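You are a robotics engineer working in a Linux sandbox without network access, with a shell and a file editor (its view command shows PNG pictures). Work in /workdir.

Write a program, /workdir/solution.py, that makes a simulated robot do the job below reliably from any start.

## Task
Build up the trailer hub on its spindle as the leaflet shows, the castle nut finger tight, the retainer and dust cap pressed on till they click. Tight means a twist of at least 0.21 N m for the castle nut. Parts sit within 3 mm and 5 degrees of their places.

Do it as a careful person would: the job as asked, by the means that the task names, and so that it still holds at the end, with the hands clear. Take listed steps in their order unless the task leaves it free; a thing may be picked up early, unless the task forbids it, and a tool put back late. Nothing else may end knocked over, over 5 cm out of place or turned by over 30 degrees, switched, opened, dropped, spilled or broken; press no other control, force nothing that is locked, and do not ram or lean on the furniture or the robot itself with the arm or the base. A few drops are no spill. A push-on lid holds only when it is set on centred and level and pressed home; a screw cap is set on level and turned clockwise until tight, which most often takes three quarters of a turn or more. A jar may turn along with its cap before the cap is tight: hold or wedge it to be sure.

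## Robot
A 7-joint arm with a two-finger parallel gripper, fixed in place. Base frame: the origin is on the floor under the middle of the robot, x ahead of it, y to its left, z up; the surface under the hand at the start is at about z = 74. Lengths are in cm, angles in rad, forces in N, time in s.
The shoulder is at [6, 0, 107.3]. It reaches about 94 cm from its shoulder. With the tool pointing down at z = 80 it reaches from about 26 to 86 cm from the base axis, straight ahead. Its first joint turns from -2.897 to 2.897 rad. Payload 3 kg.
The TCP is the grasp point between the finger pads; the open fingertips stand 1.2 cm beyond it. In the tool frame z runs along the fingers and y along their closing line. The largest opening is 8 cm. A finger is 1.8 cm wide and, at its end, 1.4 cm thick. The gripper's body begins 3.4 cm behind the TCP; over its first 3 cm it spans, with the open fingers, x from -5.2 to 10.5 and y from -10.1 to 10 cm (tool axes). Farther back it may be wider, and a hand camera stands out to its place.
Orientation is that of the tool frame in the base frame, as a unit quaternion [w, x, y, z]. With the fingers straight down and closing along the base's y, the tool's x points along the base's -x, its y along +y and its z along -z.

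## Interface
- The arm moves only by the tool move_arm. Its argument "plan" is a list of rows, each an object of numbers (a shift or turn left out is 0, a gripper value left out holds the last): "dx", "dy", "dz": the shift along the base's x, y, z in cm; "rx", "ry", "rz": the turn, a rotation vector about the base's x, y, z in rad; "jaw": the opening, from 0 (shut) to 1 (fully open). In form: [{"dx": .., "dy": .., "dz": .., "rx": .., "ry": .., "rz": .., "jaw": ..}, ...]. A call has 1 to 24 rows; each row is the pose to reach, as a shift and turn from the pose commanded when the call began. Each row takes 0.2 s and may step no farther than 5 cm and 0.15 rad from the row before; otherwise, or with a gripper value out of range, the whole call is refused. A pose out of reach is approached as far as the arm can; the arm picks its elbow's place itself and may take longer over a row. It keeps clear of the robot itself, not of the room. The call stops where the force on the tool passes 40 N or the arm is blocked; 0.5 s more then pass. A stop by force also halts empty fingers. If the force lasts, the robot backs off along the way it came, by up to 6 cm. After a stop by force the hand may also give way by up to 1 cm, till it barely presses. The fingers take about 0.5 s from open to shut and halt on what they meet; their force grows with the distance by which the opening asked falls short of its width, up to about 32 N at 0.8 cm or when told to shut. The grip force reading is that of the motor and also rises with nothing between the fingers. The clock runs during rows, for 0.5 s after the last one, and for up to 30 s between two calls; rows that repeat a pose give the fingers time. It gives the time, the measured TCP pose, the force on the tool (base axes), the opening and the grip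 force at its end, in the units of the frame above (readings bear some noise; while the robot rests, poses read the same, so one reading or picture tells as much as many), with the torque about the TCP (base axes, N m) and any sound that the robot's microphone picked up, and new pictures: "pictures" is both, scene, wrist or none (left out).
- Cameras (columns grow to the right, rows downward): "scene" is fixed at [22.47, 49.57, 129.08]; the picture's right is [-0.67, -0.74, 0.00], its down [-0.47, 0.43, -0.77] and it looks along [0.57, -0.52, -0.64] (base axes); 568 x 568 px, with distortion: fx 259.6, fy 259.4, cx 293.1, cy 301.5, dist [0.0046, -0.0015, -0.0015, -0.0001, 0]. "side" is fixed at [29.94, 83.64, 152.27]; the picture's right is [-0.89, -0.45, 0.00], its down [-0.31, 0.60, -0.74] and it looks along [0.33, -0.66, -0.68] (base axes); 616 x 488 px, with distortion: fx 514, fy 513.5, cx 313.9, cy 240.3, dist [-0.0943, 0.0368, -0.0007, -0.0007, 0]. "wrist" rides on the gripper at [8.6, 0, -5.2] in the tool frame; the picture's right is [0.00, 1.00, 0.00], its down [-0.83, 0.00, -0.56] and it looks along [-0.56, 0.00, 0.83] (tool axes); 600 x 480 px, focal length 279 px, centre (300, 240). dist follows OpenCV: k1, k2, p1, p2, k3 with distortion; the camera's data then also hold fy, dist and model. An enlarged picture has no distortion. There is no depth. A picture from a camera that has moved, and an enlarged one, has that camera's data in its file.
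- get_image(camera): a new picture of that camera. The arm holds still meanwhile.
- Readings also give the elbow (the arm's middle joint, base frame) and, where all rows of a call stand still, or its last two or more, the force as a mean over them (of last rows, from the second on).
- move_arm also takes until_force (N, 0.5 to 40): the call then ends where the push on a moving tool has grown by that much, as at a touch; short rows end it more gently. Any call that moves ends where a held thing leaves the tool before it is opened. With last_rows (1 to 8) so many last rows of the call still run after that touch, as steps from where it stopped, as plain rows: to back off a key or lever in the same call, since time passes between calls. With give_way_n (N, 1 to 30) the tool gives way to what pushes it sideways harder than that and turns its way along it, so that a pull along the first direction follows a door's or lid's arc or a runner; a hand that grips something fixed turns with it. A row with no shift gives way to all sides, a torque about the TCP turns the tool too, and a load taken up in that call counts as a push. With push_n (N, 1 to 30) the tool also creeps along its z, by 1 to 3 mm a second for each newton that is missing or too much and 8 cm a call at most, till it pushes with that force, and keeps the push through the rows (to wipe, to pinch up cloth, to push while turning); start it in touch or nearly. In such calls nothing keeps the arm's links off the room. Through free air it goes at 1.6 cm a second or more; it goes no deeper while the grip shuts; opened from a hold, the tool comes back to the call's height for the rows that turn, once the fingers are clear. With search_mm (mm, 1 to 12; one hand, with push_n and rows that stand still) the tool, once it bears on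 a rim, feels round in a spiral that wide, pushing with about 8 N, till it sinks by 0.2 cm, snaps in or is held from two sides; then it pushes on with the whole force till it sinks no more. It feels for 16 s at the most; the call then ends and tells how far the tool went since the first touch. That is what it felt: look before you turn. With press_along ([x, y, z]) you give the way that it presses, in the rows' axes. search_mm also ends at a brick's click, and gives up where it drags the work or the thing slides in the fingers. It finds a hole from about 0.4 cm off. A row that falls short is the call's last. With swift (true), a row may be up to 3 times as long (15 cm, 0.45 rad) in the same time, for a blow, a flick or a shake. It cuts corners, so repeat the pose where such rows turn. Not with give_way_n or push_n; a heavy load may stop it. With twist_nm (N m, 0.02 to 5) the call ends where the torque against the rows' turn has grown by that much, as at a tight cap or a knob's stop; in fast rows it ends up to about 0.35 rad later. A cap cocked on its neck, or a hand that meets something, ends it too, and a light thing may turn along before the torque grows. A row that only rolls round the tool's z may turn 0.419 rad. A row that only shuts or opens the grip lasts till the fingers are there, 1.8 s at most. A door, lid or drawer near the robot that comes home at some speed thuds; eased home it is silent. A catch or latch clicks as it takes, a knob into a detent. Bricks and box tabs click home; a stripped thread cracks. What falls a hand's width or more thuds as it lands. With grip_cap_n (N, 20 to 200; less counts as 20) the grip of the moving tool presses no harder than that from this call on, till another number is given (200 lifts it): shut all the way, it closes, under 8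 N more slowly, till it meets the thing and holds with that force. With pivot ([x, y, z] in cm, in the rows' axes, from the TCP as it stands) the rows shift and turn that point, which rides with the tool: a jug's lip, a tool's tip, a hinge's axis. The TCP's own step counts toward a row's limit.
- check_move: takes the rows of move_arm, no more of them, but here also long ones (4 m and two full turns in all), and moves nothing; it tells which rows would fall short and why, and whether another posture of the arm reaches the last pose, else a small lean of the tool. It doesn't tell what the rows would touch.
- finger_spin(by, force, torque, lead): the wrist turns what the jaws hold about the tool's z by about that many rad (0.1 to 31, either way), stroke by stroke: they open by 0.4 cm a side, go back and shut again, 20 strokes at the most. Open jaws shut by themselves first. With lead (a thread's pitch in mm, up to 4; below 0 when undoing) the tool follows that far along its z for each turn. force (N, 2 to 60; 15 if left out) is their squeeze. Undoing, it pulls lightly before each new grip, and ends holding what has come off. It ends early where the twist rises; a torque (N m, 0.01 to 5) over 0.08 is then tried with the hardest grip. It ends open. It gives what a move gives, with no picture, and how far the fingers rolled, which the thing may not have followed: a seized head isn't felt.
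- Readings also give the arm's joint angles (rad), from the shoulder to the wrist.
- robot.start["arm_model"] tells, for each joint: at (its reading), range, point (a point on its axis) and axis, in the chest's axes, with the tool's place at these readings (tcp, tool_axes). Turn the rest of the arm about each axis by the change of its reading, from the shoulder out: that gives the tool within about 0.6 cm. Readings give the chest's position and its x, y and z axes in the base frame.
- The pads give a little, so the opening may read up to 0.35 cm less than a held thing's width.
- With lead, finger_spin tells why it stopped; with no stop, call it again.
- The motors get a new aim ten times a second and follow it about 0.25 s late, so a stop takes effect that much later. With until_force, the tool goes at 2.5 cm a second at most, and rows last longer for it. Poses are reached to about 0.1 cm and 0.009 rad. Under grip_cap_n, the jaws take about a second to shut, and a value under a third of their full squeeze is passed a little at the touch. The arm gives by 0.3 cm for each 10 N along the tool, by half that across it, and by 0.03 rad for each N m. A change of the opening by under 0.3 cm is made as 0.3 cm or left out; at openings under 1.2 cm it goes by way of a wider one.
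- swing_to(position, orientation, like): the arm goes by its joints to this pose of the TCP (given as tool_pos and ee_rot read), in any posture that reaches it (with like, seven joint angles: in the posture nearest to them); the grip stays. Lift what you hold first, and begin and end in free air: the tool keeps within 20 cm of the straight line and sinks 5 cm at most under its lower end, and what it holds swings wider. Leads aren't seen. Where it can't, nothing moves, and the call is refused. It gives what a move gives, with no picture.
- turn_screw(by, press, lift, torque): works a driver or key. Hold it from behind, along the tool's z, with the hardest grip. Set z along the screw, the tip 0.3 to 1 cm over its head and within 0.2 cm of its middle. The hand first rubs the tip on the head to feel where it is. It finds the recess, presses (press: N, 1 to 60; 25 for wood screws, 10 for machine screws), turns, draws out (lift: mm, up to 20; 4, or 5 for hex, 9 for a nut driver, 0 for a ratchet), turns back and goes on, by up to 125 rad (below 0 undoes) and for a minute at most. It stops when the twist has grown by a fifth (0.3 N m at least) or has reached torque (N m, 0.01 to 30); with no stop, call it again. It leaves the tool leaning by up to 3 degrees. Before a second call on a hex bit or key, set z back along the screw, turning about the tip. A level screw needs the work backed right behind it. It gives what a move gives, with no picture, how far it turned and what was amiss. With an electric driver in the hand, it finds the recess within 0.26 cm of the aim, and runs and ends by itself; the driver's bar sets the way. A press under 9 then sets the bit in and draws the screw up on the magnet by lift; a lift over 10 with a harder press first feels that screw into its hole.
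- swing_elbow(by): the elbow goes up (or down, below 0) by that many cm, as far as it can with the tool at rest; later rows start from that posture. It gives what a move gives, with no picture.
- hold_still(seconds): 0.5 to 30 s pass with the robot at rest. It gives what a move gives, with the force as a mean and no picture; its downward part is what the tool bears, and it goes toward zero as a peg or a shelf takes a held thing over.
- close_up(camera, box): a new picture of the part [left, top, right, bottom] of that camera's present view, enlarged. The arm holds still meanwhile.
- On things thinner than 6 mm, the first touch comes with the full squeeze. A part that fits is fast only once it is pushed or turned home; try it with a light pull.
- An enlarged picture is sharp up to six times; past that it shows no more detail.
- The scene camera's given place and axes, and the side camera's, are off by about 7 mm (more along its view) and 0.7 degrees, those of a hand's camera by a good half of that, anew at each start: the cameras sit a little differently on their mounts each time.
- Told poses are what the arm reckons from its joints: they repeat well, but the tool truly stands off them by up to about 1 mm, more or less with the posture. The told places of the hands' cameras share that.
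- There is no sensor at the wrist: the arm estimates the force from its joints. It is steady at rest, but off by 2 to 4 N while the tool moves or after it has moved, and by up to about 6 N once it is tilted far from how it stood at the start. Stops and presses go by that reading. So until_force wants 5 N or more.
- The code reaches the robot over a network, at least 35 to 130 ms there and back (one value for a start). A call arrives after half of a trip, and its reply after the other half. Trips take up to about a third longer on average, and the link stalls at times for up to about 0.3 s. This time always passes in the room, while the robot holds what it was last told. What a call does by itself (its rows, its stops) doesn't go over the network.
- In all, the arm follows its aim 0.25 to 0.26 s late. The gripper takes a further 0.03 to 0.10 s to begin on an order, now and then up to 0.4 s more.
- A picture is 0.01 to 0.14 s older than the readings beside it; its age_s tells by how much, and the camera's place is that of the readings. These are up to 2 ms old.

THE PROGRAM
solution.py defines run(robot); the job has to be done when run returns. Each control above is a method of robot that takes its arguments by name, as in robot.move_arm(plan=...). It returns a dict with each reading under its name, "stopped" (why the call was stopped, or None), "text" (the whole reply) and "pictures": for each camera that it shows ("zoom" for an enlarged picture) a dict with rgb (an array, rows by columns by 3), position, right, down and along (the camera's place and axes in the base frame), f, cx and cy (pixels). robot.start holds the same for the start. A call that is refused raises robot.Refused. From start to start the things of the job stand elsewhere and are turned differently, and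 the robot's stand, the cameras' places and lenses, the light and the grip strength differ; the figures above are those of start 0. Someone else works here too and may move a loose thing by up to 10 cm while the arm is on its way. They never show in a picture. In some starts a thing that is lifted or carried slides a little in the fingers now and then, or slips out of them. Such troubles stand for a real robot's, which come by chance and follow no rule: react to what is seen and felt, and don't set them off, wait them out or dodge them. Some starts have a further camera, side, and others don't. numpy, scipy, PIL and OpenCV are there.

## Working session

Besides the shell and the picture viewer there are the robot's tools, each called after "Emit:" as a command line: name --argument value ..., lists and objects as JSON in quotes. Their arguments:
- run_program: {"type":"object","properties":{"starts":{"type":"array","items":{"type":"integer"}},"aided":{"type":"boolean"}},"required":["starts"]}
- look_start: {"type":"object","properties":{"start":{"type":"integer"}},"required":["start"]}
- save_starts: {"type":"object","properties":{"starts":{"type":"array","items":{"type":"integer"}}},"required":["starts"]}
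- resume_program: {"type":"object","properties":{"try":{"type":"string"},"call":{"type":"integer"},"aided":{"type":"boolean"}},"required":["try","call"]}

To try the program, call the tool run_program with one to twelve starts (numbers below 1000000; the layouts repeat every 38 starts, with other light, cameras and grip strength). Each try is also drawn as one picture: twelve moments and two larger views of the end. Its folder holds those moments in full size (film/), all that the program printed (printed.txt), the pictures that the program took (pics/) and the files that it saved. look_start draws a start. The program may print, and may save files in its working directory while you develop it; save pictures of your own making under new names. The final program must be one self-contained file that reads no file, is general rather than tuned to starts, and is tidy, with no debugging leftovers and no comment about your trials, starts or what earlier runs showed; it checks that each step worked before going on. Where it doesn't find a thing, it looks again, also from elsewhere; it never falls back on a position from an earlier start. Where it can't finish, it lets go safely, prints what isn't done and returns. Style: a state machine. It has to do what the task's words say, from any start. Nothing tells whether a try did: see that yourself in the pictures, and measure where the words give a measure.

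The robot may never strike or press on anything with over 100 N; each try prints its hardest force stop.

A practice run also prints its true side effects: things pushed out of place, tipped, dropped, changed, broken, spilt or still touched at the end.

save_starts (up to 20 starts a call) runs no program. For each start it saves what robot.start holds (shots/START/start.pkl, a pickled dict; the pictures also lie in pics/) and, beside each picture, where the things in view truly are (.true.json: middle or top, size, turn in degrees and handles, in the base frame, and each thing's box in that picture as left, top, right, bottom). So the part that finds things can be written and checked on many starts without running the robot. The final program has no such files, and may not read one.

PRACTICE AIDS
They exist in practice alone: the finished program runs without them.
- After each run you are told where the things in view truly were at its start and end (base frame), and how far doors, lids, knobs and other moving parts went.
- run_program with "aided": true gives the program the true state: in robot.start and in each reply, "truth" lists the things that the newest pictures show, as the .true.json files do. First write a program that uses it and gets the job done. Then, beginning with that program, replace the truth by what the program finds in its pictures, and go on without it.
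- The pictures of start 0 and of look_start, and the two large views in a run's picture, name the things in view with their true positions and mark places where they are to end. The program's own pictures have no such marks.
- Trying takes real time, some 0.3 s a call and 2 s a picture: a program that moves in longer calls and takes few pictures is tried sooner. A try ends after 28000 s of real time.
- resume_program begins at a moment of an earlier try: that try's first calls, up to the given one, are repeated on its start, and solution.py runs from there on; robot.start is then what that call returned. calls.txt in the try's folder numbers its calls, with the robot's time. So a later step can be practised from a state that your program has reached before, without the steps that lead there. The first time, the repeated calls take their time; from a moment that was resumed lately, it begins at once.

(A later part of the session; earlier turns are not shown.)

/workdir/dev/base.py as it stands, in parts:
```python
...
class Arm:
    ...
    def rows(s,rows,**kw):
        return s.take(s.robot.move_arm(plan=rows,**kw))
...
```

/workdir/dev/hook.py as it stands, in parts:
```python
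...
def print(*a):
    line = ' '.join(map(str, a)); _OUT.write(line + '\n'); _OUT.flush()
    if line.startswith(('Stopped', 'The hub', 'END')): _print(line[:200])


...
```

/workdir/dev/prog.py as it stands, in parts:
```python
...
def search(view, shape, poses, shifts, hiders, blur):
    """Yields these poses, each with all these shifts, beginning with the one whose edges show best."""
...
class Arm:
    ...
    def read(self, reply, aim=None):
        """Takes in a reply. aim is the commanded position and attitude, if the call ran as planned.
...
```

View /tmp/m1.png

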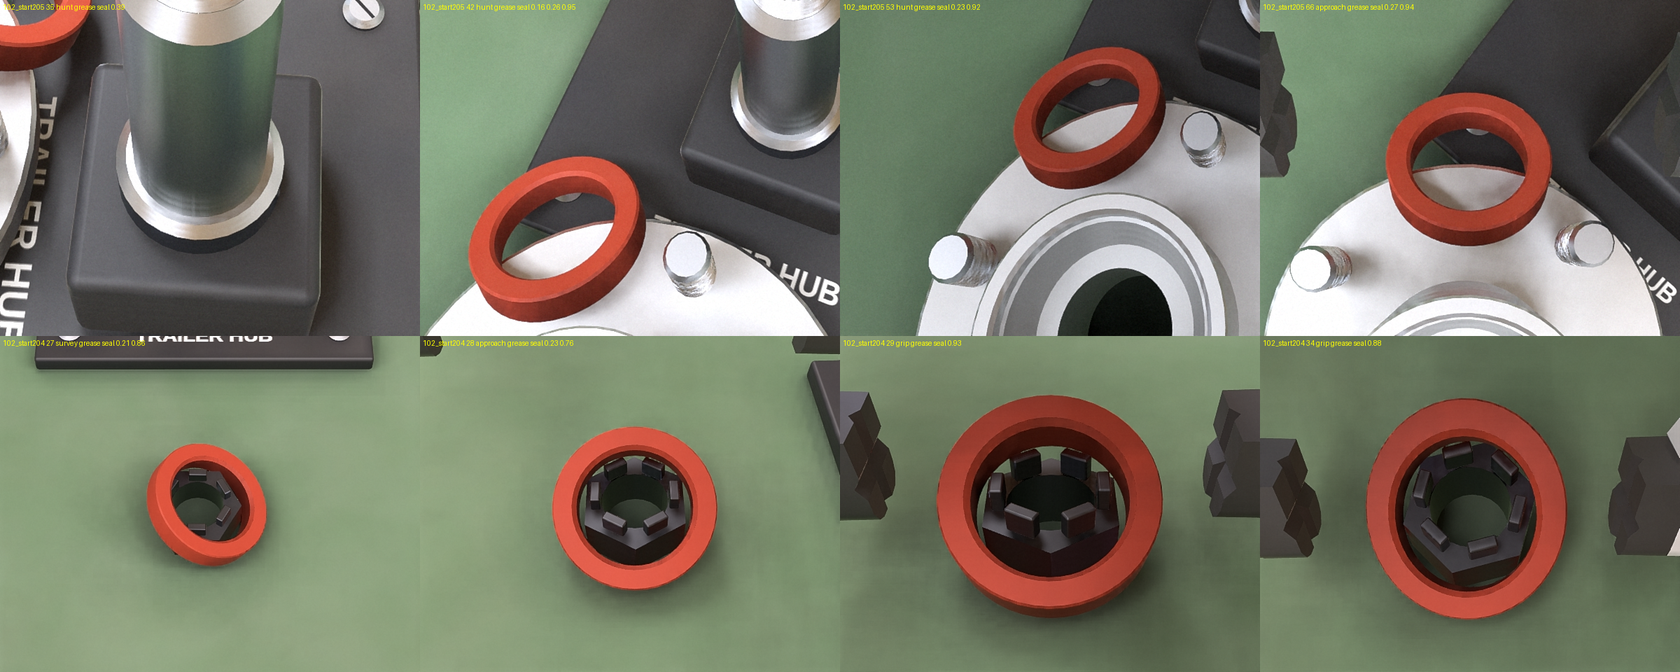

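```bash
cd /workdir && cat src/a_vision.py
```

```text
"""Builds up the trailer hub on its spindle in the leaflet's order.

The hand camera is calibrated on the spindle. Each part is then found on the bench, gripped,
measured in the fingers, fitted, and measured once more in its place. Lengths are in cm.
"""
from contextlib import suppress
from dataclasses import dataclass, field
from itertools import islice, product

import cv2
import numpy as np
from scipy.ndimage import binary_opening
from scipy.optimize import least_squares
from scipy.spatial.transform import Rotation

BENCH = 74.0
SHOULDER = np.array([6.0, 0.0, 107.3])
ALONG, ACROSS, UP = np.eye(3)
DOWN = np.diag([-1.0, 1.0, -1.0])        # the tool's axes with the fingers straight down
FAINT_MATCH, GOOD_MATCH, SURE_MATCH = 0.35, 0.6, 0.75    # shares of a shape's edges that a picture confirms


def turn(vector):
    return Rotation.from_rotvec(vector).as_matrix()


def unit(vector):
    return vector / np.maximum(np.linalg.norm(vector, axis=-1, keepdims=True), 1e-9)


def heading(angle):
    return np.array([np.cos(angle), np.sin(angle), 0.0])


def at_height(point, z):
    return np.r_[point[:2], z]


def lean_of(axis):
    """The rotation vector that tips the vertical onto this axis."""
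    side = np.cross(UP, axis)
    return unit(side) * np.arctan2(np.linalg.norm(side), axis[2])


def level_distance(a, b):
    return np.linalg.norm((a - b)[..., :2], axis=-1)


def wrap(angle, period=2 * np.pi):
    return (angle + period / 2) % period - period / 2


def ramp(x, low, high):
    return np.clip((x - low) / (high - low), 0, 1)


def span(reach, step):
    count = int(np.ceil(reach / step))
    return np.arange(-count, count + 1) * step


def lattice(*lines):
    """All sums of one vector out of each (direction, reach, step) line."""
    points = np.zeros((1, 3))
    for direction, reach, step in lines:
        points = (points[:, None] + span(reach, step)[:, None] * direction).reshape(-1, 3)
    return points


def level_grid(reach, step):
    return lattice((ALONG, reach, step), (ACROSS, reach, step))


# ---------------------------------------------------------------- shapes

def ring(radius, z, x=0.0, y=0.0, count=64):
    """Points and tangents along a level circle."""
    a = (np.arange(count) + 0.5) * 2 * np.pi / count
    return (np.c_[x + radius * np.cos(a), y + radius * np.sin(a), np.full(count, z)],
            np.c_[-np.sin(a), np.cos(a), np.zeros(count)])


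def line(start, end, count):
    start, end = np.array(start, float), np.array(end, float)
    share = (np.arange(count)[:, None] + 0.5) / count
    return start + share * (end - start), np.tile(unit(end - start), (count, 1))


def outline(corners, z, count):
    return [line([*a, z], [*b, z], count) for a, b in zip(corners, np.roll(corners, -1, 0))]


def lathe(*profile):
    """The inside test of a solid of revolution with this (radius, z) profile."""
    cell = 0.025
    grid = np.zeros((600, 300), np.uint8)
    cv2.fillPoly(grid, [np.round(np.array(profile) / cell).astype(np.int32) + [0, 4]], 1)
    grid = cv2.erode(grid, np.ones((5, 5), np.uint8)) > 0

    def inside(p):
        row = np.clip(p[..., 2] / cell + 4.5, 0, 599).astype(int)
        return grid[row, np.minimum(np.hypot(p[..., 0], p[..., 1]) / cell + 0.5, 299).astype(int)]
    return inside


class Shape:
    """The edges that show from above and from below, and the solid that hides some of them."""

    def __init__(self, edges, profile, inside=None, under_edges=None, period=0.0, tilts=(), bulk=None):
        self.above = [np.vstack(column) for column in zip(*edges)]
        self.below = [np.vstack(column) for column in zip(*(under_edges or edges))]
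        self.profile, self.inside = np.array(profile, float), inside or lathe(*profile)
        self.radius, self.height = self.profile.max(0)
        self.widest = self.profile[self.profile[:, 0] == self.radius, 1]    # the heights at which it has that radius
        self.bulk = (bulk or self.height / 2) * UP    # the middle of what shows most of it
        self.period = period            # of its turn about the axis; 0 for a round thing
        # The tilts at which it may rest after a fall: freely, and propped up against something.
        self.tilts = tilts, np.arange(0.55, max(tilts, default=0), 0.22)

    def depth(self, tilt):
        """How far the lowest point lies under the middle."""
        radius, z = self.profile.T
        return (radius * np.sin(tilt) - (z - self.height / 2) * np.cos(tilt)).max()


LEANING = (0.15, 0.33)
OVERTURNED = (np.pi, np.pi - 0.15, np.pi - 0.33)


def round_shape(rings, overturned_rings, profile, tilts):
    """The rings are the (radius, z) of the edges, as it stands upright and as it stands upside down."""
    height = max(z for _, z in profile)
    return Shape([ring(*r) for r in rings], profile, tilts=tilts,
                 under_edges=[ring(radius, height - z) for radius, z in overturned_rings])


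def hub_shape():
    edges = [ring(*r) for r in [(2.85, 7.956), (2.786, 8.0), (2.485, 8.0), (2.392, 7.866), (6.189, 2.036)]]
    edges += [ring(0.492, 4.753, x, y, 16) for x, y in product((-3.588, 3.588), repeat=2)]
    under_edges = [ring(*r) for r in [(6.09, 1.2), (6.19, 1.312), (6.19, 2.08), (2.847, 0), (2.512, 0), (2.849, 1.204),
                                      (2.842, 8.0), (1.906, 1.91), (1.395, 2.058)]]
    profile = [(2.4, 0), (2.85, 0), (2.85, 1.2), (6.1, 1.2), (6.2, 1.3), (6.2, 2.05), (2.85, 2.05),
               (2.85, 8.0), (2.4, 8.0)]
    return Shape(edges, profile, under_edges=under_edges, period=np.pi / 2, tilts=(np.pi, 2.09, *LEANING), bulk=2.0)


def nut_shape():
    """A hexagon with a bore, and a small block standing over each flat."""
    normals = np.array([heading(k * np.pi / 3)[:2] for k in range(6)])
    corners = np.array([1.648 * heading((k + 0.5) * np.pi / 3)[:2] for k in range(6)])
    edges = outline(corners, 0.0, 14) + outline(corners, 1.292, 8) + [ring(0.966, z, count=32) for z in (0, 1.292)]
    edges += [line([*corner, 0], [*corner, 1.292], 10) for corner in corners]
    for normal in normals:
        side = 0.316 * np.array([-normal[1], normal[0]])
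        for middle in (0.985 * normal, 1.263 * normal):
            edges += [line([*(middle - side), 1.766], [*(middle + side), 1.766], 4)]
            edges += [line([*end, 1.35], [*end, 1.72], 2) for end in (middle - side, middle + side)]

    def inside(p):
        out, z = (p[..., :2] @ normals.T).max(-1), p[..., 2]
        square = (p[..., :2] ** 2).sum(-1)
        body = (out < 1.4) & (square > 1.0) & (z > 0.03) & (z < 1.26)
        return body | (out > 1.0) & (out < 1.245) & (square - out ** 2 < 0.088) & (z > 1.2) & (z < 1.745)
    profile = [(1.43, 0), (1.43, 1.29), (1.26, 1.78)]
    return Shape(edges, profile, inside, period=np.pi / 3, tilts=(*OVERTURNED, np.pi / 2, *LEANING))


def spindle_shape(with_plate):
    shaft = lathe((0, 3.8), (1.6, 3.8), (1.6, 4.5), (1.25, 4.7), (1.25, 11.3), (0.95, 11.7),
                  (0.95, 12.93), (0.78, 13.11), (0, 13.11))
    edges = [ring(0.777, 13.11), ring(0.943, 12.935), ring(1.25, 11.31), ring(1.6, 4.5)]
    edges += [ring(0.5, 0.81, x, y, 20) for x, y in product((-3.6, 3.6), (-5.6, 5.6))]
    if with_plate:
        edges += outline(np.array([(5, 7), (-5, 7), (-5, -7), (5, -7)]), 0.5, 40)

    def inside(p):
        return shaft(p) | (np.abs(p[..., :2]).max(-1) < 2.5) & (p[..., 2] < 3.8)
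    return Shape(edges, [(8.6, 0), (0.78, 13.11)], inside, period=np.pi)


SPINDLE, SPINDLE_AND_PLATE = spindle_shape(False), spindle_shape(True)
HUB, NUT = hub_shape(), nut_shape()
SEAL_FACE = [(2.287, 0.836), (2.226, 0.897), (1.724, 0.897), (1.622, 0.795), (2.284, 0.046), (1.644, 0.085)]
SEAL = round_shape(SEAL_FACE, SEAL_FACE, [(1.63, 0), (2.3, 0), (2.3, 0.9), (1.63, 0.9)], (np.pi / 2, *LEANING))
BEARING_BORE = [(1.418, 1.497), (1.27, 1.345), (1.317, 0.077)]
NARROW_END = [*BEARING_BORE, (1.87, 1.4), (1.73, 1.496), (1.905, 1.23), (2.17, 0.116)]
WIDE_END = [*BEARING_BORE, (2.187, 1.376), (2.093, 1.493), (1.868, 0.092)]
NARROW_END_UP = round_shape(
    NARROW_END, WIDE_END, [(1.28, 0), (2.2, 0), (2.2, 0.2), (1.88, 1.4), (1.76, 1.5), (1.42, 1.5), (1.28, 1.35)],
    (*OVERTURNED, 1.83, *LEANING))
WIDE_END_UP = round_shape(
    WIDE_END, NARROW_END, [(1.28, 0), (1.88, 0), (2.2, 1.3), (2.2, 1.4), (2.09, 1.5), (1.42, 1.5), (1.28, 1.35)],
    (*OVERTURNED, 1.31, *LEANING))
WASHER_FACE = [(1.893, 0.263), (1.843, 0.3), (1.038, 0.3), (0.975, 0.24), (1.877, 0.03), (0.994, 0.03)]
WASHER = round_shape(WASHER_FACE, WASHER_FACE, [(0.98, 0), (1.9, 0), (1.9, 0.3), (0.98, 0.3)], (*LEANING, 0.55, 1.4))
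RETAINER = round_shape(
    [(1.626, 0.995), (1.58, 1.04), (0.637, 1.04), (0.587, 0.99), (0.597, 0.63), (1.625, 0.05)],
    [(1.626, 0.99), (1.46, 0.99), (1.346, 0.869), (1.351, 0.435), (0.588, 0.381), (1.625, 0.05)],
    [(1.35, 0), (1.63, 0), (1.63, 1.04), (0.6, 1.04), (0.6, 0.63), (1.35, 0.63)], (*OVERTURNED, np.pi / 2, *LEANING))
CAP = round_shape(
    [(2.239, 3.14), (2.588, 0.804), (2.33, 0.802)],
    [(2.041, 3.207), (2.248, 3.206), (2.357, 3.077), (2.359, 2.615), (2.591, 2.606), (2.341, 0.315)],
    [(2.0, 0), (2.2, 0), (2.33, 0.15), (2.33, 0.6), (2.59, 0.6), (2.59, 0.8), (2.33, 0.8), (2.33, 2.88),
     (2.24, 3.14), (0, 3.2), (0, 2.9), (2.0, 2.9)], (*OVERTURNED, 1.69, *LEANING))


@dataclass
class Pose:
    """Where a shape stands: the middle of its foot, its axes, and how well the picture agreed."""
    foot: np.ndarray
    axes: np.ndarray = field(default_factory=lambda: np.eye(3))
    match: float = 0.0

    @property
    def axis(self):
        return self.axes[:, 2]

    @property
    def tilt(self):
        return np.arccos(np.clip(self.axis[2], -1, 1))

    @property
    def lying(self):
        return np.sin(self.tilt) > 0.8

    @property
    def yaw(self):
        return np.arctan2(self.axes[1, 0], self.axes[0, 0])

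    def place(self, points):
        return self.foot + points @ self.axes.T

    def local(self, points):
        return (points - self.foot) @ np.linalg.inv(self.axes).T

    def middle(self, shape):
        return self.foot + self.axis * shape.height / 2

    def moved(self, shape, move):
        """Shifted by move[:3], and turned by move[3:] about the shape's middle."""
        return pose_about(shape, self.middle(shape) + move[:3], turn(move[3:]) @ self.axes)

    def overturned(self, shape):
        return Pose(self.place(shape.height * UP), self.axes @ DOWN, self.match)


def pose_about(shape, middle, axes):
    return Pose(middle - axes[:, 2] * shape.height / 2, axes)


def poses_at_tilt(shape, middle, tilt):
    """The shape tilted that far in all directions, and turned about its own axis where that shows."""
    level, lying = np.sin(tilt) < 0.01, np.sin(tilt) > 0.8
    count = 1 if level else 12 if np.sin(tilt) < 0.4 else int(25 * shape.radius * np.sin(tilt))
    directions = np.linspace(0, 2 * np.pi, count, endpoint=False)
    spin_step = min(0.12, 0.35 / shape.radius) if level else 0.4
    spins = [0.0] if lying or not shape.period else np.arange(0, shape.period, spin_step)
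    return [pose_about(shape, middle, turn(direction * UP) @ turn(tilt * ACROSS) @ turn(spin * UP))
            for direction, spin in product(directions, spins)]


def best_of(poses):
    return max(poses, key=lambda pose: pose.match, default=Pose(np.zeros(3)))


# ---------------------------------------------------------------- pictures

class View:
    """One picture of the hand camera. mount is the camera's shift and turn off its told place."""

    def __init__(self, picture, mount):
        self.rgb, self.f, self.mount = picture["rgb"], picture["f"], mount
        self.centre = np.array([picture["cx"], picture["cy"]]) - 0.5
        u, _, vt = np.linalg.svd(np.array([picture["right"], picture["down"], picture["along"]], float).T)
        self.told = np.array(picture["position"], float), u @ vt
        self.size = np.array(self.rgb.shape[1::-1])
        self.tone = cv2.GaussianBlur(np.sqrt(self.rgb.astype(np.float32) / 255), (0, 0), 1.1)
        self.known_edge_maps = {}

    def camera(self, mount=None):
        mount = self.mount if mount is None else mount
        origin, axes = self.told
        return origin + axes @ mount[:3], axes @ turn(mount[3:])

    def project(self, points, mount=None):
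        origin, axes = self.camera(mount)
        p = (points - origin) @ axes
        return self.centre + self.f * p[..., :2] / np.maximum(p[..., 2:], 1e-3)

    def scale(self, point):
        """Pixels per cm at that point."""
        origin, axes = self.camera()
        return self.f / max((point - origin) @ axes[:, 2], 1.0)

    def holds(self, pixels, border=3):
        return ((pixels > border) & (pixels < self.size - 1 - border)).all(-1)

    def visible(self, shape, pose, hiders=()):
        """Points and tangents of the shape's edges that this camera can see, and each point's share in them.
        Points that fall together in the picture count as one; a shape that is mostly hidden counts less."""
        origin = self.camera()[0]
        points, tangents = shape.above if pose.local(origin)[2] > shape.height / 2 else shape.below
        placed = pose.place(points)
        steps = np.r_[np.arange(0.1, 3, 0.08), np.arange(3, 15, 0.2)]
        rays = placed[:, None] + steps[:, None] * unit(origin - placed)[:, None]
        pixels, facing = self.project(placed), ~shape.inside(pose.local(rays)).any(1)
        seen = facing & self.holds(pixels)
        for inside, where in hiders:
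            seen[seen] = ~inside(where.local(rays[seen])).any(1)
        shares = 1 / (np.abs(pixels[seen, None] - pixels[seen]).max(-1) < 3).sum(1)
        weight = min(2 * seen.sum() / max(facing.sum(), 1), 1)
        return points[seen], tangents[seen], weight * shares / max(shares.sum(), 30)

    def normals(self, pose, points, tangents):
        pixels = self.project(pose.place(points))
        along = unit(self.project(pose.place(points + 0.01 * tangents)) - pixels)
        return pixels, along[:, ::-1] * [1, -1]

    def edges(self, pixels, normals, reach):
        """For each pixel the offset along its normal to a nearby edge, and whether there is one."""
        offsets = span(reach + 1, 0.5)
        profile = 0
        for side in (-1.5, 0, 1.5):
            at = pixels[:, None] + side * normals[:, None, ::-1] * [1, -1] + offsets[:, None] * normals[:, None]
            profile = profile + cv2.remap(self.tone, at.astype(np.float32), None, cv2.INTER_LINEAR,
                                          borderMode=cv2.BORDER_REPLICATE) / 3
        slope = np.linalg.norm(profile[:, 2:] - profile[:, :-2], axis=2)
        before, here, after, offsets = slope[:, :-2], slope[:, 1:-1], slope[:, 2:], offsets[2:-2]
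        peaks = (here >= before) & (here >= after) & (here > 0.006)
        score = peaks * np.sqrt(here) * np.exp(-(offsets / reach) ** 2)
        best = np.arange(len(pixels)), score.argmax(1)
        bend = np.minimum(before[best] - 2 * here[best] + after[best], -1e-6)
        return offsets[best[1]] + 0.25 * (before[best] - after[best]) / bend, peaks[best]

    def edge_maps(self, blur):
        """How clearly an edge runs through each pixel, for each of 12 directions of its normal."""
        if blur in self.known_edge_maps:
            return self.known_edge_maps[blur]
        tone = cv2.GaussianBlur(self.tone, (0, 0), blur)
        gx, gy = (cv2.Sobel(tone, cv2.CV_32F, *order, scale=blur / 8) for order in ((1, 0), (0, 1)))
        xx, yy, xy = (gx * gx).sum(2), (gy * gy).sum(2), (gx * gy).sum(2)
        maps = []
        for a in np.arange(12) * np.pi / 12:
            across = np.maximum(xx * np.cos(a) ** 2 + yy * np.sin(a) ** 2 + xy * np.sin(2 * a), 0)
            edge = np.maximum(np.sqrt(across) - 2 * np.sqrt(np.maximum(xx + yy - across, 0)), 0)
            maps.append(edge / (edge + 0.02))
        return self.known_edge_maps.setdefault(blur, np.array(maps, np.float32))

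    def colours(self):
        """How much each pixel looks like each material, judged against the bench's own green."""
        log = np.log(cv2.GaussianBlur(self.rgb.astype(np.float32), (0, 0), 0.7) + 8)
        bench = log[..., 1] - log[..., ::2].max(-1) > 0.06
        log = log - np.median(log[bench] if bench.any() else log[0], axis=0)
        red, blue, light = log[..., 0] - log[..., 1], log[..., 2] - log[..., 1], log[..., 1]
        dark = ramp(-light, 0.45, 0.7) * ramp(-red, -0.35, -0.25)
        green = ramp(-np.hypot(red, blue), -0.13, -0.06)
        return {"green": green * (1 - dark), "dark": dark, "other": 1 - green,
                "red": ramp(red, 0.33, 0.5) * ramp(blue, -0.2, -0.1),
                "blue": ramp(blue - red, 0.3, 0.7),
                "brass": ramp(-blue, 0.3, 0.45) * ramp(red, 0.15, 0.3),
                "wood": ramp(red - blue, 0.2, 0.35) * ramp(red, 0.15, 0.3),
                "steel": ramp(red, 0.07, 0.14) * ramp(-red, -0.45, -0.35) * ramp(blue, -0.05, 0.05) * (1 - dark)}

    def sample(self, image, points):
        """The image's values at a grid of points in the room."""
        return cv2.remap(image.astype(np.float32), self.project(points).astype(np.float32), None, cv2.INTER_LINEAR)


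def search(view, shape, poses, shifts, hiders, blur):
    """Yields these poses, each with all these shifts, beginning with the one whose edges show best."""
    maps, scores = view.edge_maps(blur), np.zeros((len(poses), len(shifts)))
    for pose, row in zip(poses, scores):
        points, tangents, shares = view.visible(shape, pose, hiders)
        if len(points) < 20:
            continue
        every = min(len(points) * len(shifts) // 600000, len(points) // 50) + 1
        points, tangents = points[::every], tangents[::every]
        normals = view.normals(pose, points, tangents)[1]
        bins = np.round(np.arctan2(normals[:, 1], normals[:, 0]) * 12 / np.pi).astype(int) % 12
        shifted = np.clip(view.project(pose.place(points) + shifts[:, None]) + 0.5, 0, view.size - 1).astype(int)
        row[:] = maps[bins, shifted[..., 1], shifted[..., 0]] @ shares[::every] * every
    while scores.max() > 0:
        which, shift = np.unravel_index(scores.argmax(), scores.shape)
        yield Pose(poses[which].foot + shifts[shift], poses[which].axes, scores.max())
        scores[:, np.linalg.norm(shifts - shifts[shift], axis=1) < 0.15] = 0


def refine(view, shape, pose, ways, hiders, reaches):
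    """Fits the pose to the edges in the view. ways has a row for each way in which it may move."""
    x = np.zeros(len(ways))

    def pose_at(x):
        return pose.moved(shape, x @ ways)

    def misfit(x):
        return ((view.project(pose_at(x).place(points[found])) - targets[found]) * normals[found]).sum(1)

    for reach in reaches:
        points, tangents, shares = view.visible(shape, pose_at(x), hiders)
        if len(points) < 20:
            return Pose(pose.foot, pose.axes)
        pixels, normals = view.normals(pose_at(x), points, tangents)
        offsets, found = view.edges(pixels, normals, reach)
        targets = pixels + offsets[:, None] * normals
        for _ in range(3):
            error = misfit(x)
            slopes = np.array([misfit(x + 1e-3 * step) - error for step in np.eye(len(x))]).T / 1e-3
            weighted = slopes.T * (0.5 / (1 + (error / (0.35 * reach)) ** 2))
            x = x - np.linalg.solve(weighted @ slopes + np.eye(len(x)), weighted @ error + x)
    result = pose_at(x)
    found[found] = np.abs(misfit(x)) < max(1.2, 0.028 * view.scale(result.foot))
    result.match = shares @ binary_opening(found, np.ones(3))
    return result


def locate(view, shape, poses, shifts, ways, hiders=(), blur=2.0, reaches=(6, 4, 3, 2.5, 2, 2), starts=4):
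    """The pose that fits the view best, refined from the most promising starts.
    A middling fit may have caught on the wrong edges, so the poses close to it are searched as well."""
    best = best_of([])
    for _ in range(2):
        for start in islice(search(view, shape, poses, shifts, hiders, blur), starts):
            best = best_of([best, refine(view, shape, start, ways, hiders, reaches)])
            if best.match > SURE_MATCH:
                return best
        if best.match < FAINT_MATCH:
            break
        turns = lattice(*[(unit(way), 0.08, 0.04) for way in ways[:, 3:] if np.linalg.norm(way) > 0.025])
        poses = [best.moved(shape, np.r_[0, 0, 0, rotation]) for rotation in turns]
        shifts = lattice(*[(unit(way), 0.24, 0.06) for way in ways[:, :3] if np.linalg.norm(way) > 0.07])
        blur, reaches = 1.5, reaches[2:]
    return best


def freedom(x=0.0, y=0.0, z=0.0, rx=0.0, ry=0.0, rz=0.0, axes=np.eye(3)):
    """Ways for refine: shifts along and turns about the given axes, each of the size to be expected."""
    rows = np.diag([x, y, z, rx, ry, rz]) @ np.kron(np.eye(2), axes.T)
    return rows[np.abs(rows).sum(1) > 0]


# Each look is a list of bands round a thing's axis: material, height, inner and outer radius,
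# and the shares of that material between which the band goes from unlike to like the thing.
LOOKS = {
    "spindle": [("dark", 0.8, 2.0, 5.2, 0.2, 1.0), ("green", 0.8, 8.5, 9.5, 0.1, 1.0)],
    "seal": [("red", 0.7, 1.7, 2.2, 0.1, 0.9), ("red", 0.5, 0, 0.8, 1.0, 0.0), ("green", 0.4, 3.2, 3.8, 0.0, 0.9)],
    "retainer": [("blue", 0.7, 0.7, 1.55, 0.1, 0.95), ("green", 0.5, 2.5, 3.1, 0.0, 0.9)],
    "washer": [("brass", 1.5, 1.1, 1.7, 0.1, 1.0), ("green", 0.5, 5.5, 6.5, 0.1, 0.8)],
    "hub": [("steel", 2.0, 3.0, 5.8, 0.2, 0.9), ("green", 1.5, 7.2, 8.2, 0.2, 0.8)],
    "nut": [("dark", 0.9, 0, 1.5, 0.2, 0.95), ("green", 0.9, 2.8, 3.4, 0.3, 0.95)],
    "cap": [("steel", 3.3, 0, 1.9, 0.4, 1.0), ("green", 2.5, 3.9, 4.6, 0.3, 0.95)],
    "bearing": [("other", 1.5, 1.45, 1.95, 0.4, 1.0), ("other", 1.5, 0, 0.9, 1.3, 0.2),
                ("red", 1.2, 1.4, 2.2, 0.6, 0.1), ("green", 0.7, 3.2, 3.8, 0.3, 0.95)],
}
CELL = 0.25
FINGER_ROW = 335                         # the open fingers cover the wide picture below this row
LEAFLET_REACH = 21.5                     # from its middle to either side
LEAFLET_SLOPE = np.radians(28)           # it leans back by so much


def leaflet_outline(margin):
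    """Points that far outside the leaflet's foot and the lower part of its sides."""
    up, side = turn(LEAFLET_SLOPE * ACROSS) @ UP, (LEAFLET_REACH + margin) * ACROSS
    ends = [(-side - margin * up, side - margin * up, 24), (side, 9 * up + side, 10), (-side, 9 * up - side, 10)]
    return np.vstack([line(*stretch)[0] for stretch in ends])


class BenchMap:
    """A wide picture laid out on a level grid at the bench's height."""

    def __init__(self, view):
        origin, axes = view.camera()
        middle, side = origin + axes[:, 2] * (BENCH - origin[2]) / axes[2, 2], span(55.0, CELL)
        self.grid = np.stack(np.broadcast_arrays(middle[0] + side[:, None], middle[1] + side, BENCH), -1)
        pixels = view.project(self.grid)
        self.seen = view.holds(pixels) & (pixels[..., 1] < FINGER_ROW)
        self.view, self.colours = view, view.colours()

    def share(self, material, z, inner, outer):
        """For each cell, the share of that material in a band round it."""
        radius = np.hypot(*np.meshgrid(span(outer, CELL), span(outer, CELL)))
        band = ((radius >= inner) & (radius <= outer)).astype(np.float32)
        return cv2.filter2D(self.view.sample(self.colours[material], self.grid + z * UP), -1, band / band.sum())

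    def places(self, look, room=np.inf, count=3):
        """The places that resemble the look most, as (score, foot). room is each cell's distance from fixed things."""
        score = np.prod([ramp(self.share(*band[:4]), *band[4:]) for band in LOOKS[look]], axis=0)
        score = cv2.GaussianBlur(score * (self.seen & (room > LOOKS[look][0][3] / 2)), (0, 0), 1.5)
        found = []
        while len(found) < count and score.max() > 0.15:
            foot = self.grid.reshape(-1, 3)[score.argmax()]
            found.append((score.max(), foot))
            score[level_distance(self.grid, foot) < LOOKS[look][-1][3]] = 0
        return found

    def leaflet(self, spindle):
        """The pose behind the spindle in which the leaflet's outline has the bench's green outside, and none inside."""
        green, fits = cv2.GaussianBlur(self.colours["green"], (0, 0), 2.0), []
        feet = spindle.place(22 * ALONG + lattice((ALONG, 12, 0.4), (ACROSS, 20, 0.4)))
        for axes in (turn(yaw * UP) for yaw in spindle.yaw + span(0.3, 0.025)):
            outside, inside = (self.view.sample(green, feet[:, None] + leaflet_outline(margin) @ axes.T).mean(1)
                               for margin in (0.8, -0.8))
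            fits.append(Pose(feet[(outside - inside).argmax()], axes, (outside - inside).max()))
        return best_of(fits)
```

```bash
cd /workdir && cat dev/hook.py | head -90; grep -h -B1 -A1 "left the tool" runs/101_start*/dev.txt | cut -c1-200 | head -30
```

```text
# ======== development hook (never part of the final program)
import pickle as _pk, time as _tm
np.set_printoptions(precision=2, suppress=True, linewidth=200)
_LOG = []
CPU_GUARD = 1500
_OUT = open('dev.txt', 'w'); _print = print; _BRIEF = []


def print(*a):
    line = ' '.join(map(str, a)); _OUT.write(line + '\n'); _OUT.flush()
    if line.startswith(('Stopped', 'The hub', 'END')): _print(line[:200])


_LAST = {}
_NAMES = {id(v): k for k, v in list(globals().items()) if isinstance(v, Shape)}
_TRUE = {"SEAL": "seal", "NARROW_END_UP": "bearing", "WIDE_END_UP": "bearing", "HUB": "hub", "WASHER": "washer", "NUT": "castle", "RETAINER": "retainer", "CAP": "cap"}


def _snap():
    j = _LAST.get('job')
    if not j or not j.spindle: return {}
    return dict(mount=j.eye.mount.copy(), spindle=(j.spindle.foot.copy(), j.spindle.axes.copy()), todo=[PARTS.index(p) for p in j.todo], part=PARTS.index(j.part),
                places={PARTS.index(p): (q.foot.copy(), q.axes.copy()) for p, q in j.places.items()}, leaflet=j.leaflet and (j.leaflet.foot.copy(), j.leaflet.axes.copy()),
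                held=j.held and (j.held.foot.copy(), j.held.axes.copy()), opening=j.arm.opening)


class _Spy:
    def __init__(s, robot):
        s._r = robot; s.start = robot.start; s.Refused = robot.Refused; s.n = 0

    def __getattr__(s, name):
        f = getattr(s._r, name)

        def call(**kw):
            if _tm.process_time() > CPU_GUARD: raise SystemError('cpu guard')
            try:
                r = f(**kw)
            except s._r.Refused as e:
                print('   REFUSED', name, str(e)[:200]); raise
            s.n += 1; _LAST['n'] = s.n
            if 'tool_pos' in r: _LAST['r'] = r
            if name in ('get_image', 'close_up'):
                pic = dict(list(r['pictures'].values())[0])
                pic['rgb'] = cv2.imencode('.png', pic['rgb'])[1]
                _LOG.append(dict(pic=pic, **_snap(), truth=r.get('truth'), n=s.n, state=_LAST.get('state'), fits=[],
                                 joints={k: v for k, v in _LAST.get('r', s.start).items() if 'joint' in k or 'elbow' in k or k == 'time'}, p=_LAST.get('r', s.start)['tool_pos'], q=_LAST.get('r', s.start)['ee_rot']))
            else:
                odd = {k: v for k, v in r.items() if k in ('stopped', 'heard', 'fingers rolled') and v or 'reach' in k}
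                if odd or 'push_n' in kw or name == 'finger_spin':
                    print('     ', s.n, name, {k: v for k, v in kw.items() if k != 'plan'}, 'p', r['tool_pos'], 'F', r['force'], 'op', r['opening'], str(odd).replace("'stopped': ", '').replace('stopped in ', '').replace('the force on the tool changed by as much as was asked', 'touch').replace('; the commanded pose is now the measured one', '')[:70])
            return r
        return call


_locate = locate
_QUIET = [0]


def _note(view, shape, out, hiders, tag):
    name = _NAMES.get(id(shape), '?'); e = _LOG[-1]; note = ''
    if e['truth'] and name in _TRUE:
        ts = [t for t in e['truth'] if _TRUE[name] in t['name'] and 'rest' not in t['name']]
        if ts:
            mid = out.middle(shape)
            t = min(ts, key=lambda t: np.linalg.norm(mid - t['centre']))
            note = f"err {mid - t['centre']} true tilt {t.get('tilt')}"
    e['fits'].append(dict(shape=name, foot=out.foot.copy(), axes=out.axes.copy(), match=out.match, mount=view.mount.copy(),
                          px=view.project(out.place(view.visible(shape, out, hiders)[0]))))
    print(f"    {tag}[{len(_LOG) - 1}] {name} {out.foot} tilt {np.degrees(out.tilt):.1f} m {out.match:.2f} {note}")


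def locate(view, shape, poses, shifts, ways, hiders=(), *a, **kw):
    out = _locate(view, shape, poses, shifts, ways, hiders, *a, **kw)
    if not _QUIET[0]: _note(view, shape, out, hiders, 'fit')
    return out


_fit_resting = Job.fit_resting


def _resting(self, view, part, point, reach, tilts):
    _QUIET[0] = 1
    try: out = _fit_resting(self, view, part, point, reach, tilts)
    finally: _QUIET[0] = 0
    _note(view, part.shape, out, self.hiders(), 'fit' if len(tilts) == 1 else 'fallen')
    return out


[76] t=196.5 carry inner bearing p [32.67 66.05 77.24] op 4.28 held [ 0.06 -0.    1.33] [ 0.  0. -1.]
      78 move_arm {} p [33.21, 65.74, 92.04] F [0.8, -0.3, 1.8] op 0.0 {'row 1: the held thing left the tool', 'heard': 'thud'}
   !! Interrupted stopped in row 1: the held thing left the tool; the commanded pose is now the measured one
[78] t=198.7 recover inner bearing p [33.21 65.74 92.04] op 0.0 held [ 0.06 -0.    1.33] [ 0.  0. -1.]
--
[68] t=112.1 set_down inner bearing p [76.23 50.47 77.34] op 4.29 held [-0.72 -0.    1.32] [ 0.43  0.   -0.9 ]
      69 move_arm {} p [76.21, 50.57, 92.07] F [-0.9, -0.2, -0.1] op 0.0 {'row 5: the held thing left the tool', 'heard': 'thud'}
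   !! Interrupted stopped in row 5: the held thing left the tool; the commanded pose is now the measured one
[69] t=114.1 recover inner bearing p [76.21 50.57 92.07] op 0.0 held [-0.72 -0.    1.32] [ 0.43  0.   -0.9 ]
--
[131] t=221.3 carry wheel hub p [55.3  45.71 82.18] op 5.69 held [ 0.03 -0.    6.3 ] [ 0.  0. -1.]
      133 move_arm {} p [64.31, 37.76, 96.49] F [-1.6, -0.3, -0.1] op 0.0 {'row 4: the held thing left the tool', 'heard': 'thud'}
   !! Interrupted stopped in row 4: the held thing left the tool; the commanded pose is now the measured one
[133] t=224.3 recover wheel hub p [64.31 37.76 96.49] op 0.0 held [ 0.03 -0.    6.3 ] [ 0.  0. -1.]
--
[158] t=272.7 carry wheel hub p [53.61 51.89 82.19] op 5.7 held [ 0.03 -0.    6.26] [ 0.  0. -1.]
      159 move_arm {} p [53.62, 51.87, 96.39] F [1.3, -1.9, -0.8] op 0.0 {'row 5: the held thing left the tool', 'heard': 'thud'}
   !! Interrupted stopped in row 5: the held thing left the tool; the commanded pose is now the measured one
[159] t=274.4 recover wheel hub p [53.62 51.87 96.39] op 0.0 held [ 0.03 -0.    6.26] [ 0.  0. -1.]
--
[183] t=356.4 carry castle nut p [ 65.09 -19.85  77.69] op 2.81 held [-0.01 -0.    1.79] [ 0.  0. -1.]
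      184 move_arm {} p [65.16, -19.85, 87.31] F [0.0, -1.0, 2.0] op 0.0 {'row 4: the held thing left the tool'}
   !! Interrupted stopped in row 4: the held thing left the tool; the commanded pose is now the measured one
[184] t=357.8 recover castle nut p [ 65.16 -19.85  87.31] op 0.0 held [-0.01 -0.    1.79] [ 0.  0. -1.]
--
[238] t=504.5 carry nut retainer p [ 68.63 -15.2   77.21] op 3.12 held [0.02 0.   1.3 ] [ 0.  0. -1.]
      239 move_arm {} p [68.65, -15.23, 90.31] F [1.3, -0.3, -0.6] op 0.0 {'row 5: the held thing left the tool'}
   !! Interrupted stopped in row 5: the held thing left the tool; the commanded pose is now the measured one
[239] t=505.8 recover nut retainer p [ 68.65 -15.23  90.31] op 0.0 held [0.02 0.   1.3 ] [ 0.  0. -1.]
```

```bash
cd /workdir && cat > /tmp/slips.py <<'E'
import glob,re,numpy as np,collections
n=0;per=collections.Counter();rows=[]
for f in sorted(glob.glob('runs/*/dev.txt')):
    r=int(f.split('/')[1][:3])
    if r<86 or r==102: continue
    L=open(f).read().splitlines()
    if not any('find_leaflet' in l or 'calibrate' in l for l in L): continue
    n+=1
    sp=None;st=None
    for l in L:
        m=re.search(r'spindle \[\s*([-\d.]+)\s+([-\d.]+)',l)
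        if m and 'mount' in l: sp=np.array(m.groups(),float)
        m=re.match(r'\[\d+\] t=\S+ (\w+) (.*?) p \[\s*([-\d.]+)\s+([-\d.]+)\s+([-\d.]+)',l)
        if m: st=(m[1],m[2],np.array(m.groups()[2:],float))
        if 'move_arm' in l and 'left the tool' in l or ('move_arm' in l and 'the held thing left' in l):
            p=np.array(re.search(r'p \[(.*?)\]',l)[1].split(','),float)
            rows.append((f.split('/')[1],st[0],st[1],round(float(np.linalg.norm(p[:2]-st[2][:2])),1),round(p[2]-74,1),round(float(np.linalg.norm(p[:2]-sp)),1)))
print(n,len(rows),len({r[0] for r in rows}))
for r in rows: print(*r)
E
python /tmp/slips.py
```

```text
104 63 36
086_start81 set_down inner bearing 0.0 18.1 31.1
086_start82 carry castle nut 0.1 11.1 37.4
086_start84 carry inner bearing 0.0 3.6 20.0
086_start84 carry spindle washer 18.7 18.1 13.8
086_start84 carry spindle washer 0.1 12.1 18.7
086_start85 carry inner bearing 19.5 18.0 14.3
086_start85 carry wheel hub 0.1 17.1 18.5
087_start117 carry grease seal 20.1 18.0 13.4
087_start87 carry castle nut 0.1 18.2 15.1
087_start87 carry castle nut 0.1 18.1 15.7
087_start89 carry castle nut 11.2 18.1 8.6
087_start89 carry castle nut 3.6 18.1 9.6
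088_start116 set_down wheel hub 0.1 22.1 19.0
088_start116 carry nut retainer 0.1 18.0 21.8
088_start118 set_down grease seal 26.8 18.1 20.2
088_start118 grip inner bearing 0.1 3.3 32.5
088_start118 carry inner bearing 10.4 18.1 22.0
088_start118 set_down spindle washer 19.4 4.4 19.3
088_start127 carry dust cap 0.0 16.0 16.2
089_start128 carry outer bearing 0.1 14.7 20.7
089_start131 carry castle nut 0.0 18.2 13.8
089_start131 carry dust cap 0.0 16.5 14.4
089_start133 carry wheel hub 11.5 22.4 9.0
089_start157 set_down inner bearing 42.0 4.5 25.6
089_start157 carry nut retainer 0.0 17.9 19.9
092_start158 carry wheel hub 0.1 22.5 17.9
092_start160 carry outer bearing 11.9 18.1 4.8
092_start163 carry inner bearing 0.1 3.9 25.8
092_start167 grip grease seal 0.1 1.3 24.6
092_start167 set_down nut retainer 0.1 16.9 11.8
092_start168 set_down wheel hub 32.8 12.1 32.1
092_start169 carry dust cap 0.1 18.4 14.4
092_start169 carry dust cap 0.1 5.1 14.3
093_start40 set_down castle nut 0.0 16.8 18.5
093_start41 carry grease seal 26.2 18.1 7.2
093_start42 grip wheel hub 0.2 21.3 18.0
093_start45 carry grease seal 0.1 6.2 11.0
095_start171 carry wheel hub 0.1 21.3 20.6
095_start171 carry wheel hub 10.9 22.4 10.1
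095_start190 carry inner bearing 0.1 18.1 18.8
095_start190 carry inner bearing 0.4 18.1 19.1
095_start190 carry spindle washer 0.0 13.9 30.8
095_start190 carry castle nut 0.1 17.6 21.2
095_start190 grip castle nut 0.1 3.6 23.7
095_start190 grip castle nut 0.1 3.6 22.7
095_start191 carry castle nut 14.2 18.0 19.6
095_start193 carry castle nut 0.0 14.0 18.1
095_start193 carry castle nut 0.1 16.2 18.1
095_start193 grip castle nut 0.2 3.8 18.1
095_start199 carry wheel hub 0.1 22.5 18.4
095_start199 grip nut retainer 0.2 3.3 25.7
095_start199 carry nut retainer 0.1 16.2 25.8
095_start199 set_down nut retainer 5.4 18.1 23.3
098_start134 set_down dust cap 21.6 18.2 18.5
098_start134 carry dust cap 0.1 18.4 21.1
098_start62 set_down inner bearing 0.0 12.5 11.1
098_start62 carry outer bearing 0.1 16.1 19.2
101_start101 carry inner bearing 0.6 18.0 23.2
101_start200 set_down inner bearing 0.1 18.1 20.8
101_start200 carry wheel hub 12.0 22.5 11.6
101_start201 carry wheel hub 0.0 22.4 23.7
101_start203 carry castle nut 0.1 13.3 20.0
101_start99 carry nut retainer 0.0 16.3 35.7
```

```bash
cd /workdir && cat > /tmp/costs.py <<'E'
import glob,re,numpy as np
for f in sorted(glob.glob('runs/*/dev.txt')):
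    r=int(f.split('/')[1][:3])
    if r<95: continue
    L=open(f).read().splitlines(); st=None
    for i,l in enumerate(L):
        m=re.match(r'\[(\d+)\] t=\S+ (\w+) (.*?) p \[',l)
        if m: st=m.groups()
        m=re.search(r'grasp roll .* cost ([\d.]+)',l)
        if m and float(m[1])>11:
            nxt=[x for x in L[i+1:i+9] if x.startswith('[') or '!!' in x][:2]
            print(f.split('/')[1],st,l.strip()[6:70],'=>',' | '.join(x.strip()[:42] for x in nxt[1:]))
E
python /tmp/costs.py | grep -v -e start135 -e start205 -e start204 | cut -c1-190; sed -n '/DROP6/,$p' runs/102_start136/dev.txt | tail -22 | cut -c1-150
```

```text
095_start171 ('152', 'approach', 'wheel hub') roll 1.44 tilt -0.00 shift [-1.48  3.95  6.58] cost 12.0 direct  => [161] t=297.8 survey wheel hub p [70.6  15
095_start190 ('253', 'approach', 'castle nut') roll 0.00 tilt 0.42 shift [0.   0.   0.37] cost 24.3 direct Fals => !! Interrupted stopped in row 3: the held 
095_start190 ('272', 'approach', 'castle nut') roll -0.01 tilt 0.42 shift [0.   0.   0.37] cost 24.4 direct Fal => [286] t=479.5 set_down castle nut p [64.89
095_start193 ('96', 'approach', 'castle nut') roll 0.37 tilt 0.58 shift [-0.47 -0.64  0.91] cost 17.5 direct F => [106] t=167.1 set_down castle nut p [79.65
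095_start199 ('94', 'approach', 'wheel hub') roll 2.91 tilt -0.00 shift [ 0.85 -4.12  6.58] cost 12.0 direct  => [104] t=204.6 survey wheel hub p [69.93 47
095_start199 ('255', 'approach', 'nut retainer') roll -0.78 tilt 0.42 shift [0.   0.   0.74] cost 24.6 direct Fal => [265] t=622.6 set_down nut retainer p [34.
098_start134 ('267', 'approach', 'dust cap') roll -3.14 tilt -1.00 shift [-0.8  -0.05  0.16] cost 75.4 direct => !! Interrupted the hand met something
098_start134 ('291', 'approach', 'dust cap') roll -3.14 tilt -1.00 shift [-0.8  -0.05  0.16] cost 80.6 direct => !! Interrupted the hand met something
098_start134 ('315', 'approach', 'dust cap') roll 0.00 tilt 0.58 shift [0. 0. 0.] cost 1022.1 direct False => 
098_start59 ('104', 'approach', 'wheel hub') roll -0.65 tilt -0.00 shift [-5.9  0.   5. ] cost 12.0 direct Fa => [116] t=297.8 choose wheel hub p [ 38.92  
099_start134 ('15', 'approach', 'dust cap') roll -2.88 tilt -0.78 shift [-0.76 -0.25  0.  ] cost 58.8 direct => [26] t=664.7 set_down dust cap p [93.95  5
099_start134 ('37', 'approach', 'dust cap') roll 0.21 tilt 0.30 shift [ 1.77 -4.46  2.58] cost 15.7 direct F => [46] t=714.6 survey dust cap p [83.36 19.8
101_start100 ('97', 'approach', 'inner bearing') roll 2.35 tilt -0.90 shift [-0.52  0.11  0.5 ] cost 31.8 direct  => [108] t=179.4 set_down inner bearing p [78
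101_start200 ('140', 'approach', 'wheel hub') roll -2.96 tilt -0.15 shift [ 2.69 -3.24  6.58] cost 12.6 direct => [150] t=301.8 survey wheel hub p [67.05 53
101_start201 ('166', 'approach', 'wheel hub') roll 2.85 tilt -0.00 shift [-1.46  3.96  6.58] cost 12.0 direct  => [176] t=363.2 survey wheel hub p [57.06 17
102_start136 ('73', 'approach', 'inner bearing') roll -0.38 tilt 0.58 shift [-0.4  -0.01  0.2 ] cost 29.1 direct  => [83] t=165.2 set_down inner bearing p [60.
102_start136 ('97', 'approach', 'inner bearing') roll -0.00 tilt 0.42 shift [0.   0.   0.49] cost 24.2 direct Fal => [107] t=236.3 set_down inner bearing p [44
102_start136 ('114', 'approach', 'inner bearing') roll -0.00 tilt 0.42 shift [0.   0.   0.51] cost 24.3 direct Fal => [124] t=284.5 set_down inner bearing p [46
102_start136 ('209', 'approach', 'wheel hub') roll -2.05 tilt -0.00 shift [ 0.02 -4.22  6.58] cost 1011.0 dire => 
102_start137 ('462', 'approach', 'dust cap') roll 0.00 tilt 0.22 shift [0. 0. 0.] cost 24.0 direct False => [472] t=924.0 set_down dust cap p [55.47 4
102_start138 ('484', 'approach', 'dust cap') roll -1.46 tilt 0.58 shift [0. 0. 0.] cost 29.0 direct False => [494] t=1084.5 set_down dust cap p [56.89 
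102_start140 ('353', 'approach', 'castle nut') roll 0.09 tilt -0.00 shift [0.   0.   0.91] cost 34.5 direct Fal => !! Interrupted the hand met something
102_start140 ('477', 'approach', 'castle nut') roll -3.05 tilt -0.00 shift [0.   0.   0.91] cost 33.0 direct Fa => 
102_start141 ('111', 'approach', 'inner bearing') roll -0.26 tilt 0.50 shift [0.   0.   0.53] cost 25.3 direct Fal => [121] t=351.0 set_down inner bearing p [55
102_start141 ('129', 'approach', 'inner bearing') roll -0.26 tilt 0.50 shift [0.   0.   0.53] cost 25.6 direct Fal => [139] t=435.9 set_down inner bearing p [55
102_start141 ('446', 'approach', 'dust cap') roll 0.00 tilt 0.22 shift [0. 0. 0.] cost 23.9 direct False => [456] t=1148.7 set_down dust cap p [ 64.78
102_start210 ('141', 'approach', 'wheel hub') roll -0.01 tilt -0.00 shift [0.  0.  2.3] cost 999.1 direct True => 
   !! Interrupted DROP6
[193] t=399.8 recover wheel hub p [67.4  25.47 96.41] op 0.0 held [-0.   -0.    6.25] [-0.  0. -1.]
[194] t=400.9 inspect wheel hub p [67.4  25.46 96.41] op 8.0
    fit[55] HUB [68.07 20.07 80.27] tilt 0.2 m 0.06 
    fit[56] HUB [65.79 20.56 81.65] tilt 37.9 m 0.19 
    fit[57] HUB [67.98 20.08 80.03] tilt 0.9 m 0.05 
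    fit[58] HUB [64.87 18.44 78.84] tilt 36.0 m 0.19 
    fit[59] HUB [68.04 19.94 79.91] tilt 1.3 m 0.05 
    fit[60] HUB [65.07 19.5  85.32] tilt 34.5 m 0.17 
[203] t=474.0 survey wheel hub p [68.04 19.97 94.12] op 8.0
    fit[62] HUB [68.24 55.65 74.02] tilt 0.0 m 0.08 
    fit[63] HUB [73.98 57.91 73.98] tilt 0.0 m 0.05 
    fit[64] HUB [78.68 25.82 74.01] tilt 0.0 m 0.16 
    fit[65] HUB [68.48 55.72 73.93] tilt 0.0 m 0.14 
    fallen[65] HUB [67.14 58.34 80.28] tilt 119.6 m 0.63 
    fallen[65] HUB [67.14 58.34 80.28] tilt 119.6 m 0.63 
[209] t=508.4 choose wheel hub p [ 43.98  20.11 109.93] op 8.0
[209] t=508.4 approach wheel hub p [ 43.98  20.11 109.93] op 8.0
   !! GiveUp the wheel hub is out of reach
    grasp roll -2.05 tilt -0.00 shift [ 0.02 -4.22  6.58] cost 1011.0 direct False
Stopped: the wheel hub is out of reach. Not fitted: wheel hub, outer bearing, spindle washer, castle nut, nut retainer, dust cap.
END t 549.8 calls 211 pictures 66 cpu 812
```

```bash
cd /workdir && sed -n '/DROP1$/,$p' runs/102_start140/dev.txt | awk '!/^    (fit|fallen)/ || $NF>0.6' | cut -c1-150 | head -70
```

```text
   !! Interrupted DROP1
[242] t=382.9 recover castle nut p [62.47 24.7  92.06] op 0.0 held [-0.04 -0.    1.81] [ 0.  0. -1.]
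[244] t=384.7 inspect castle nut p [62.48 24.71 93.11] op 5.18
[253] t=414.1 survey castle nut p [62.98 24.99 94.18] op 5.18
[318] t=947.8 hunt castle nut p [ 54.43  -4.23 110.03] op 5.18
    fallen[140] NUT [58.9  22.93 81.73] tilt 161.8 m 0.88 
    fit[141] NUT [58.92 22.94 80.47] tilt 0.0 m 0.97 
    fallen[142] NUT [58.9  22.93 81.86] tilt 180.0 m 0.97 
[353] t=1152.0 choose castle nut p [62.95 24.94 99.06] op 5.18
[353] t=1152.0 approach castle nut p [62.95 24.94 99.06] op 5.18
    fit[158] NUT [58.93 22.98 80.42] tilt 0.0 m 0.94 
    fit[159] NUT [58.9  22.95 80.47] tilt 0.0 m 0.94 
    grasp roll 0.09 tilt -0.00 shift [0.   0.   0.91] cost 34.5 direct False
[361] t=1533.1 grip castle nut p [58.97 22.99 89.21] op 4.9
      362 move_arm {'until_force': 6} p [58.92, 22.96, 84.33] F [-1.7, -0.3, 3.5] op 4.9 {"row 11: touch; the commanded pose now lies on the row's lin
      363 move_arm {'until_force': 12} p [58.92, 22.97, 84.32] F [-0.3, -0.2, 1.9] op 4.9 {"row 2: touch; the commanded pose now lies on the row's lin
   !! Interrupted the hand met something
[363] t=1538.1 recover castle nut p [58.92 22.97 84.32] op 4.9
[365] t=1539.9 inspect castle nut p [58.92 22.9  93.09] op 5.18
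[377] t=1631.6 survey castle nut p [62.96 24.94 94.08] op 5.18
[442] t=2100.9 hunt castle nut p [ 54.44  -4.24 110.05] op 5.18
    fallen[237] NUT [58.64 22.78 82.27] tilt 166.3 m 0.63 
    fit[238] NUT [58.8  22.86 80.44] tilt 0.0 m 0.97 
    fallen[239] NUT [58.78 22.86 81.84] tilt 180.0 m 0.97 
    fallen[244] NUT [65.4  32.79 75.87] tilt 115.4 m 0.62 
    fallen[253] NUT [65.96 18.08 75.59] tilt 96.5 m 0.84 
[477] t=2282.9 choose castle nut p [63.03 24.92 99.12] op 5.18
[477] t=2282.9 approach castle nut p [63.03 24.92 99.12] op 5.18
    grasp roll -3.05 tilt -0.00 shift [0.   0.   0.91] cost 33.0 direct False
[482] t=2657.2 survey castle nut p [58.8  22.82 89.24] op 4.9
[543] t=3066.6 hunt castle nut p [ 54.31  -3.44 110.04] op 4.9
    fit[320] NUT [58.77 22.83 80.46] tilt 0.0 m 0.93 
    fallen[321] NUT [58.75 22.83 81.85] tilt 180.0 m 0.96 
END t 3224.2 calls 575 pictures 334 cpu 5006
```

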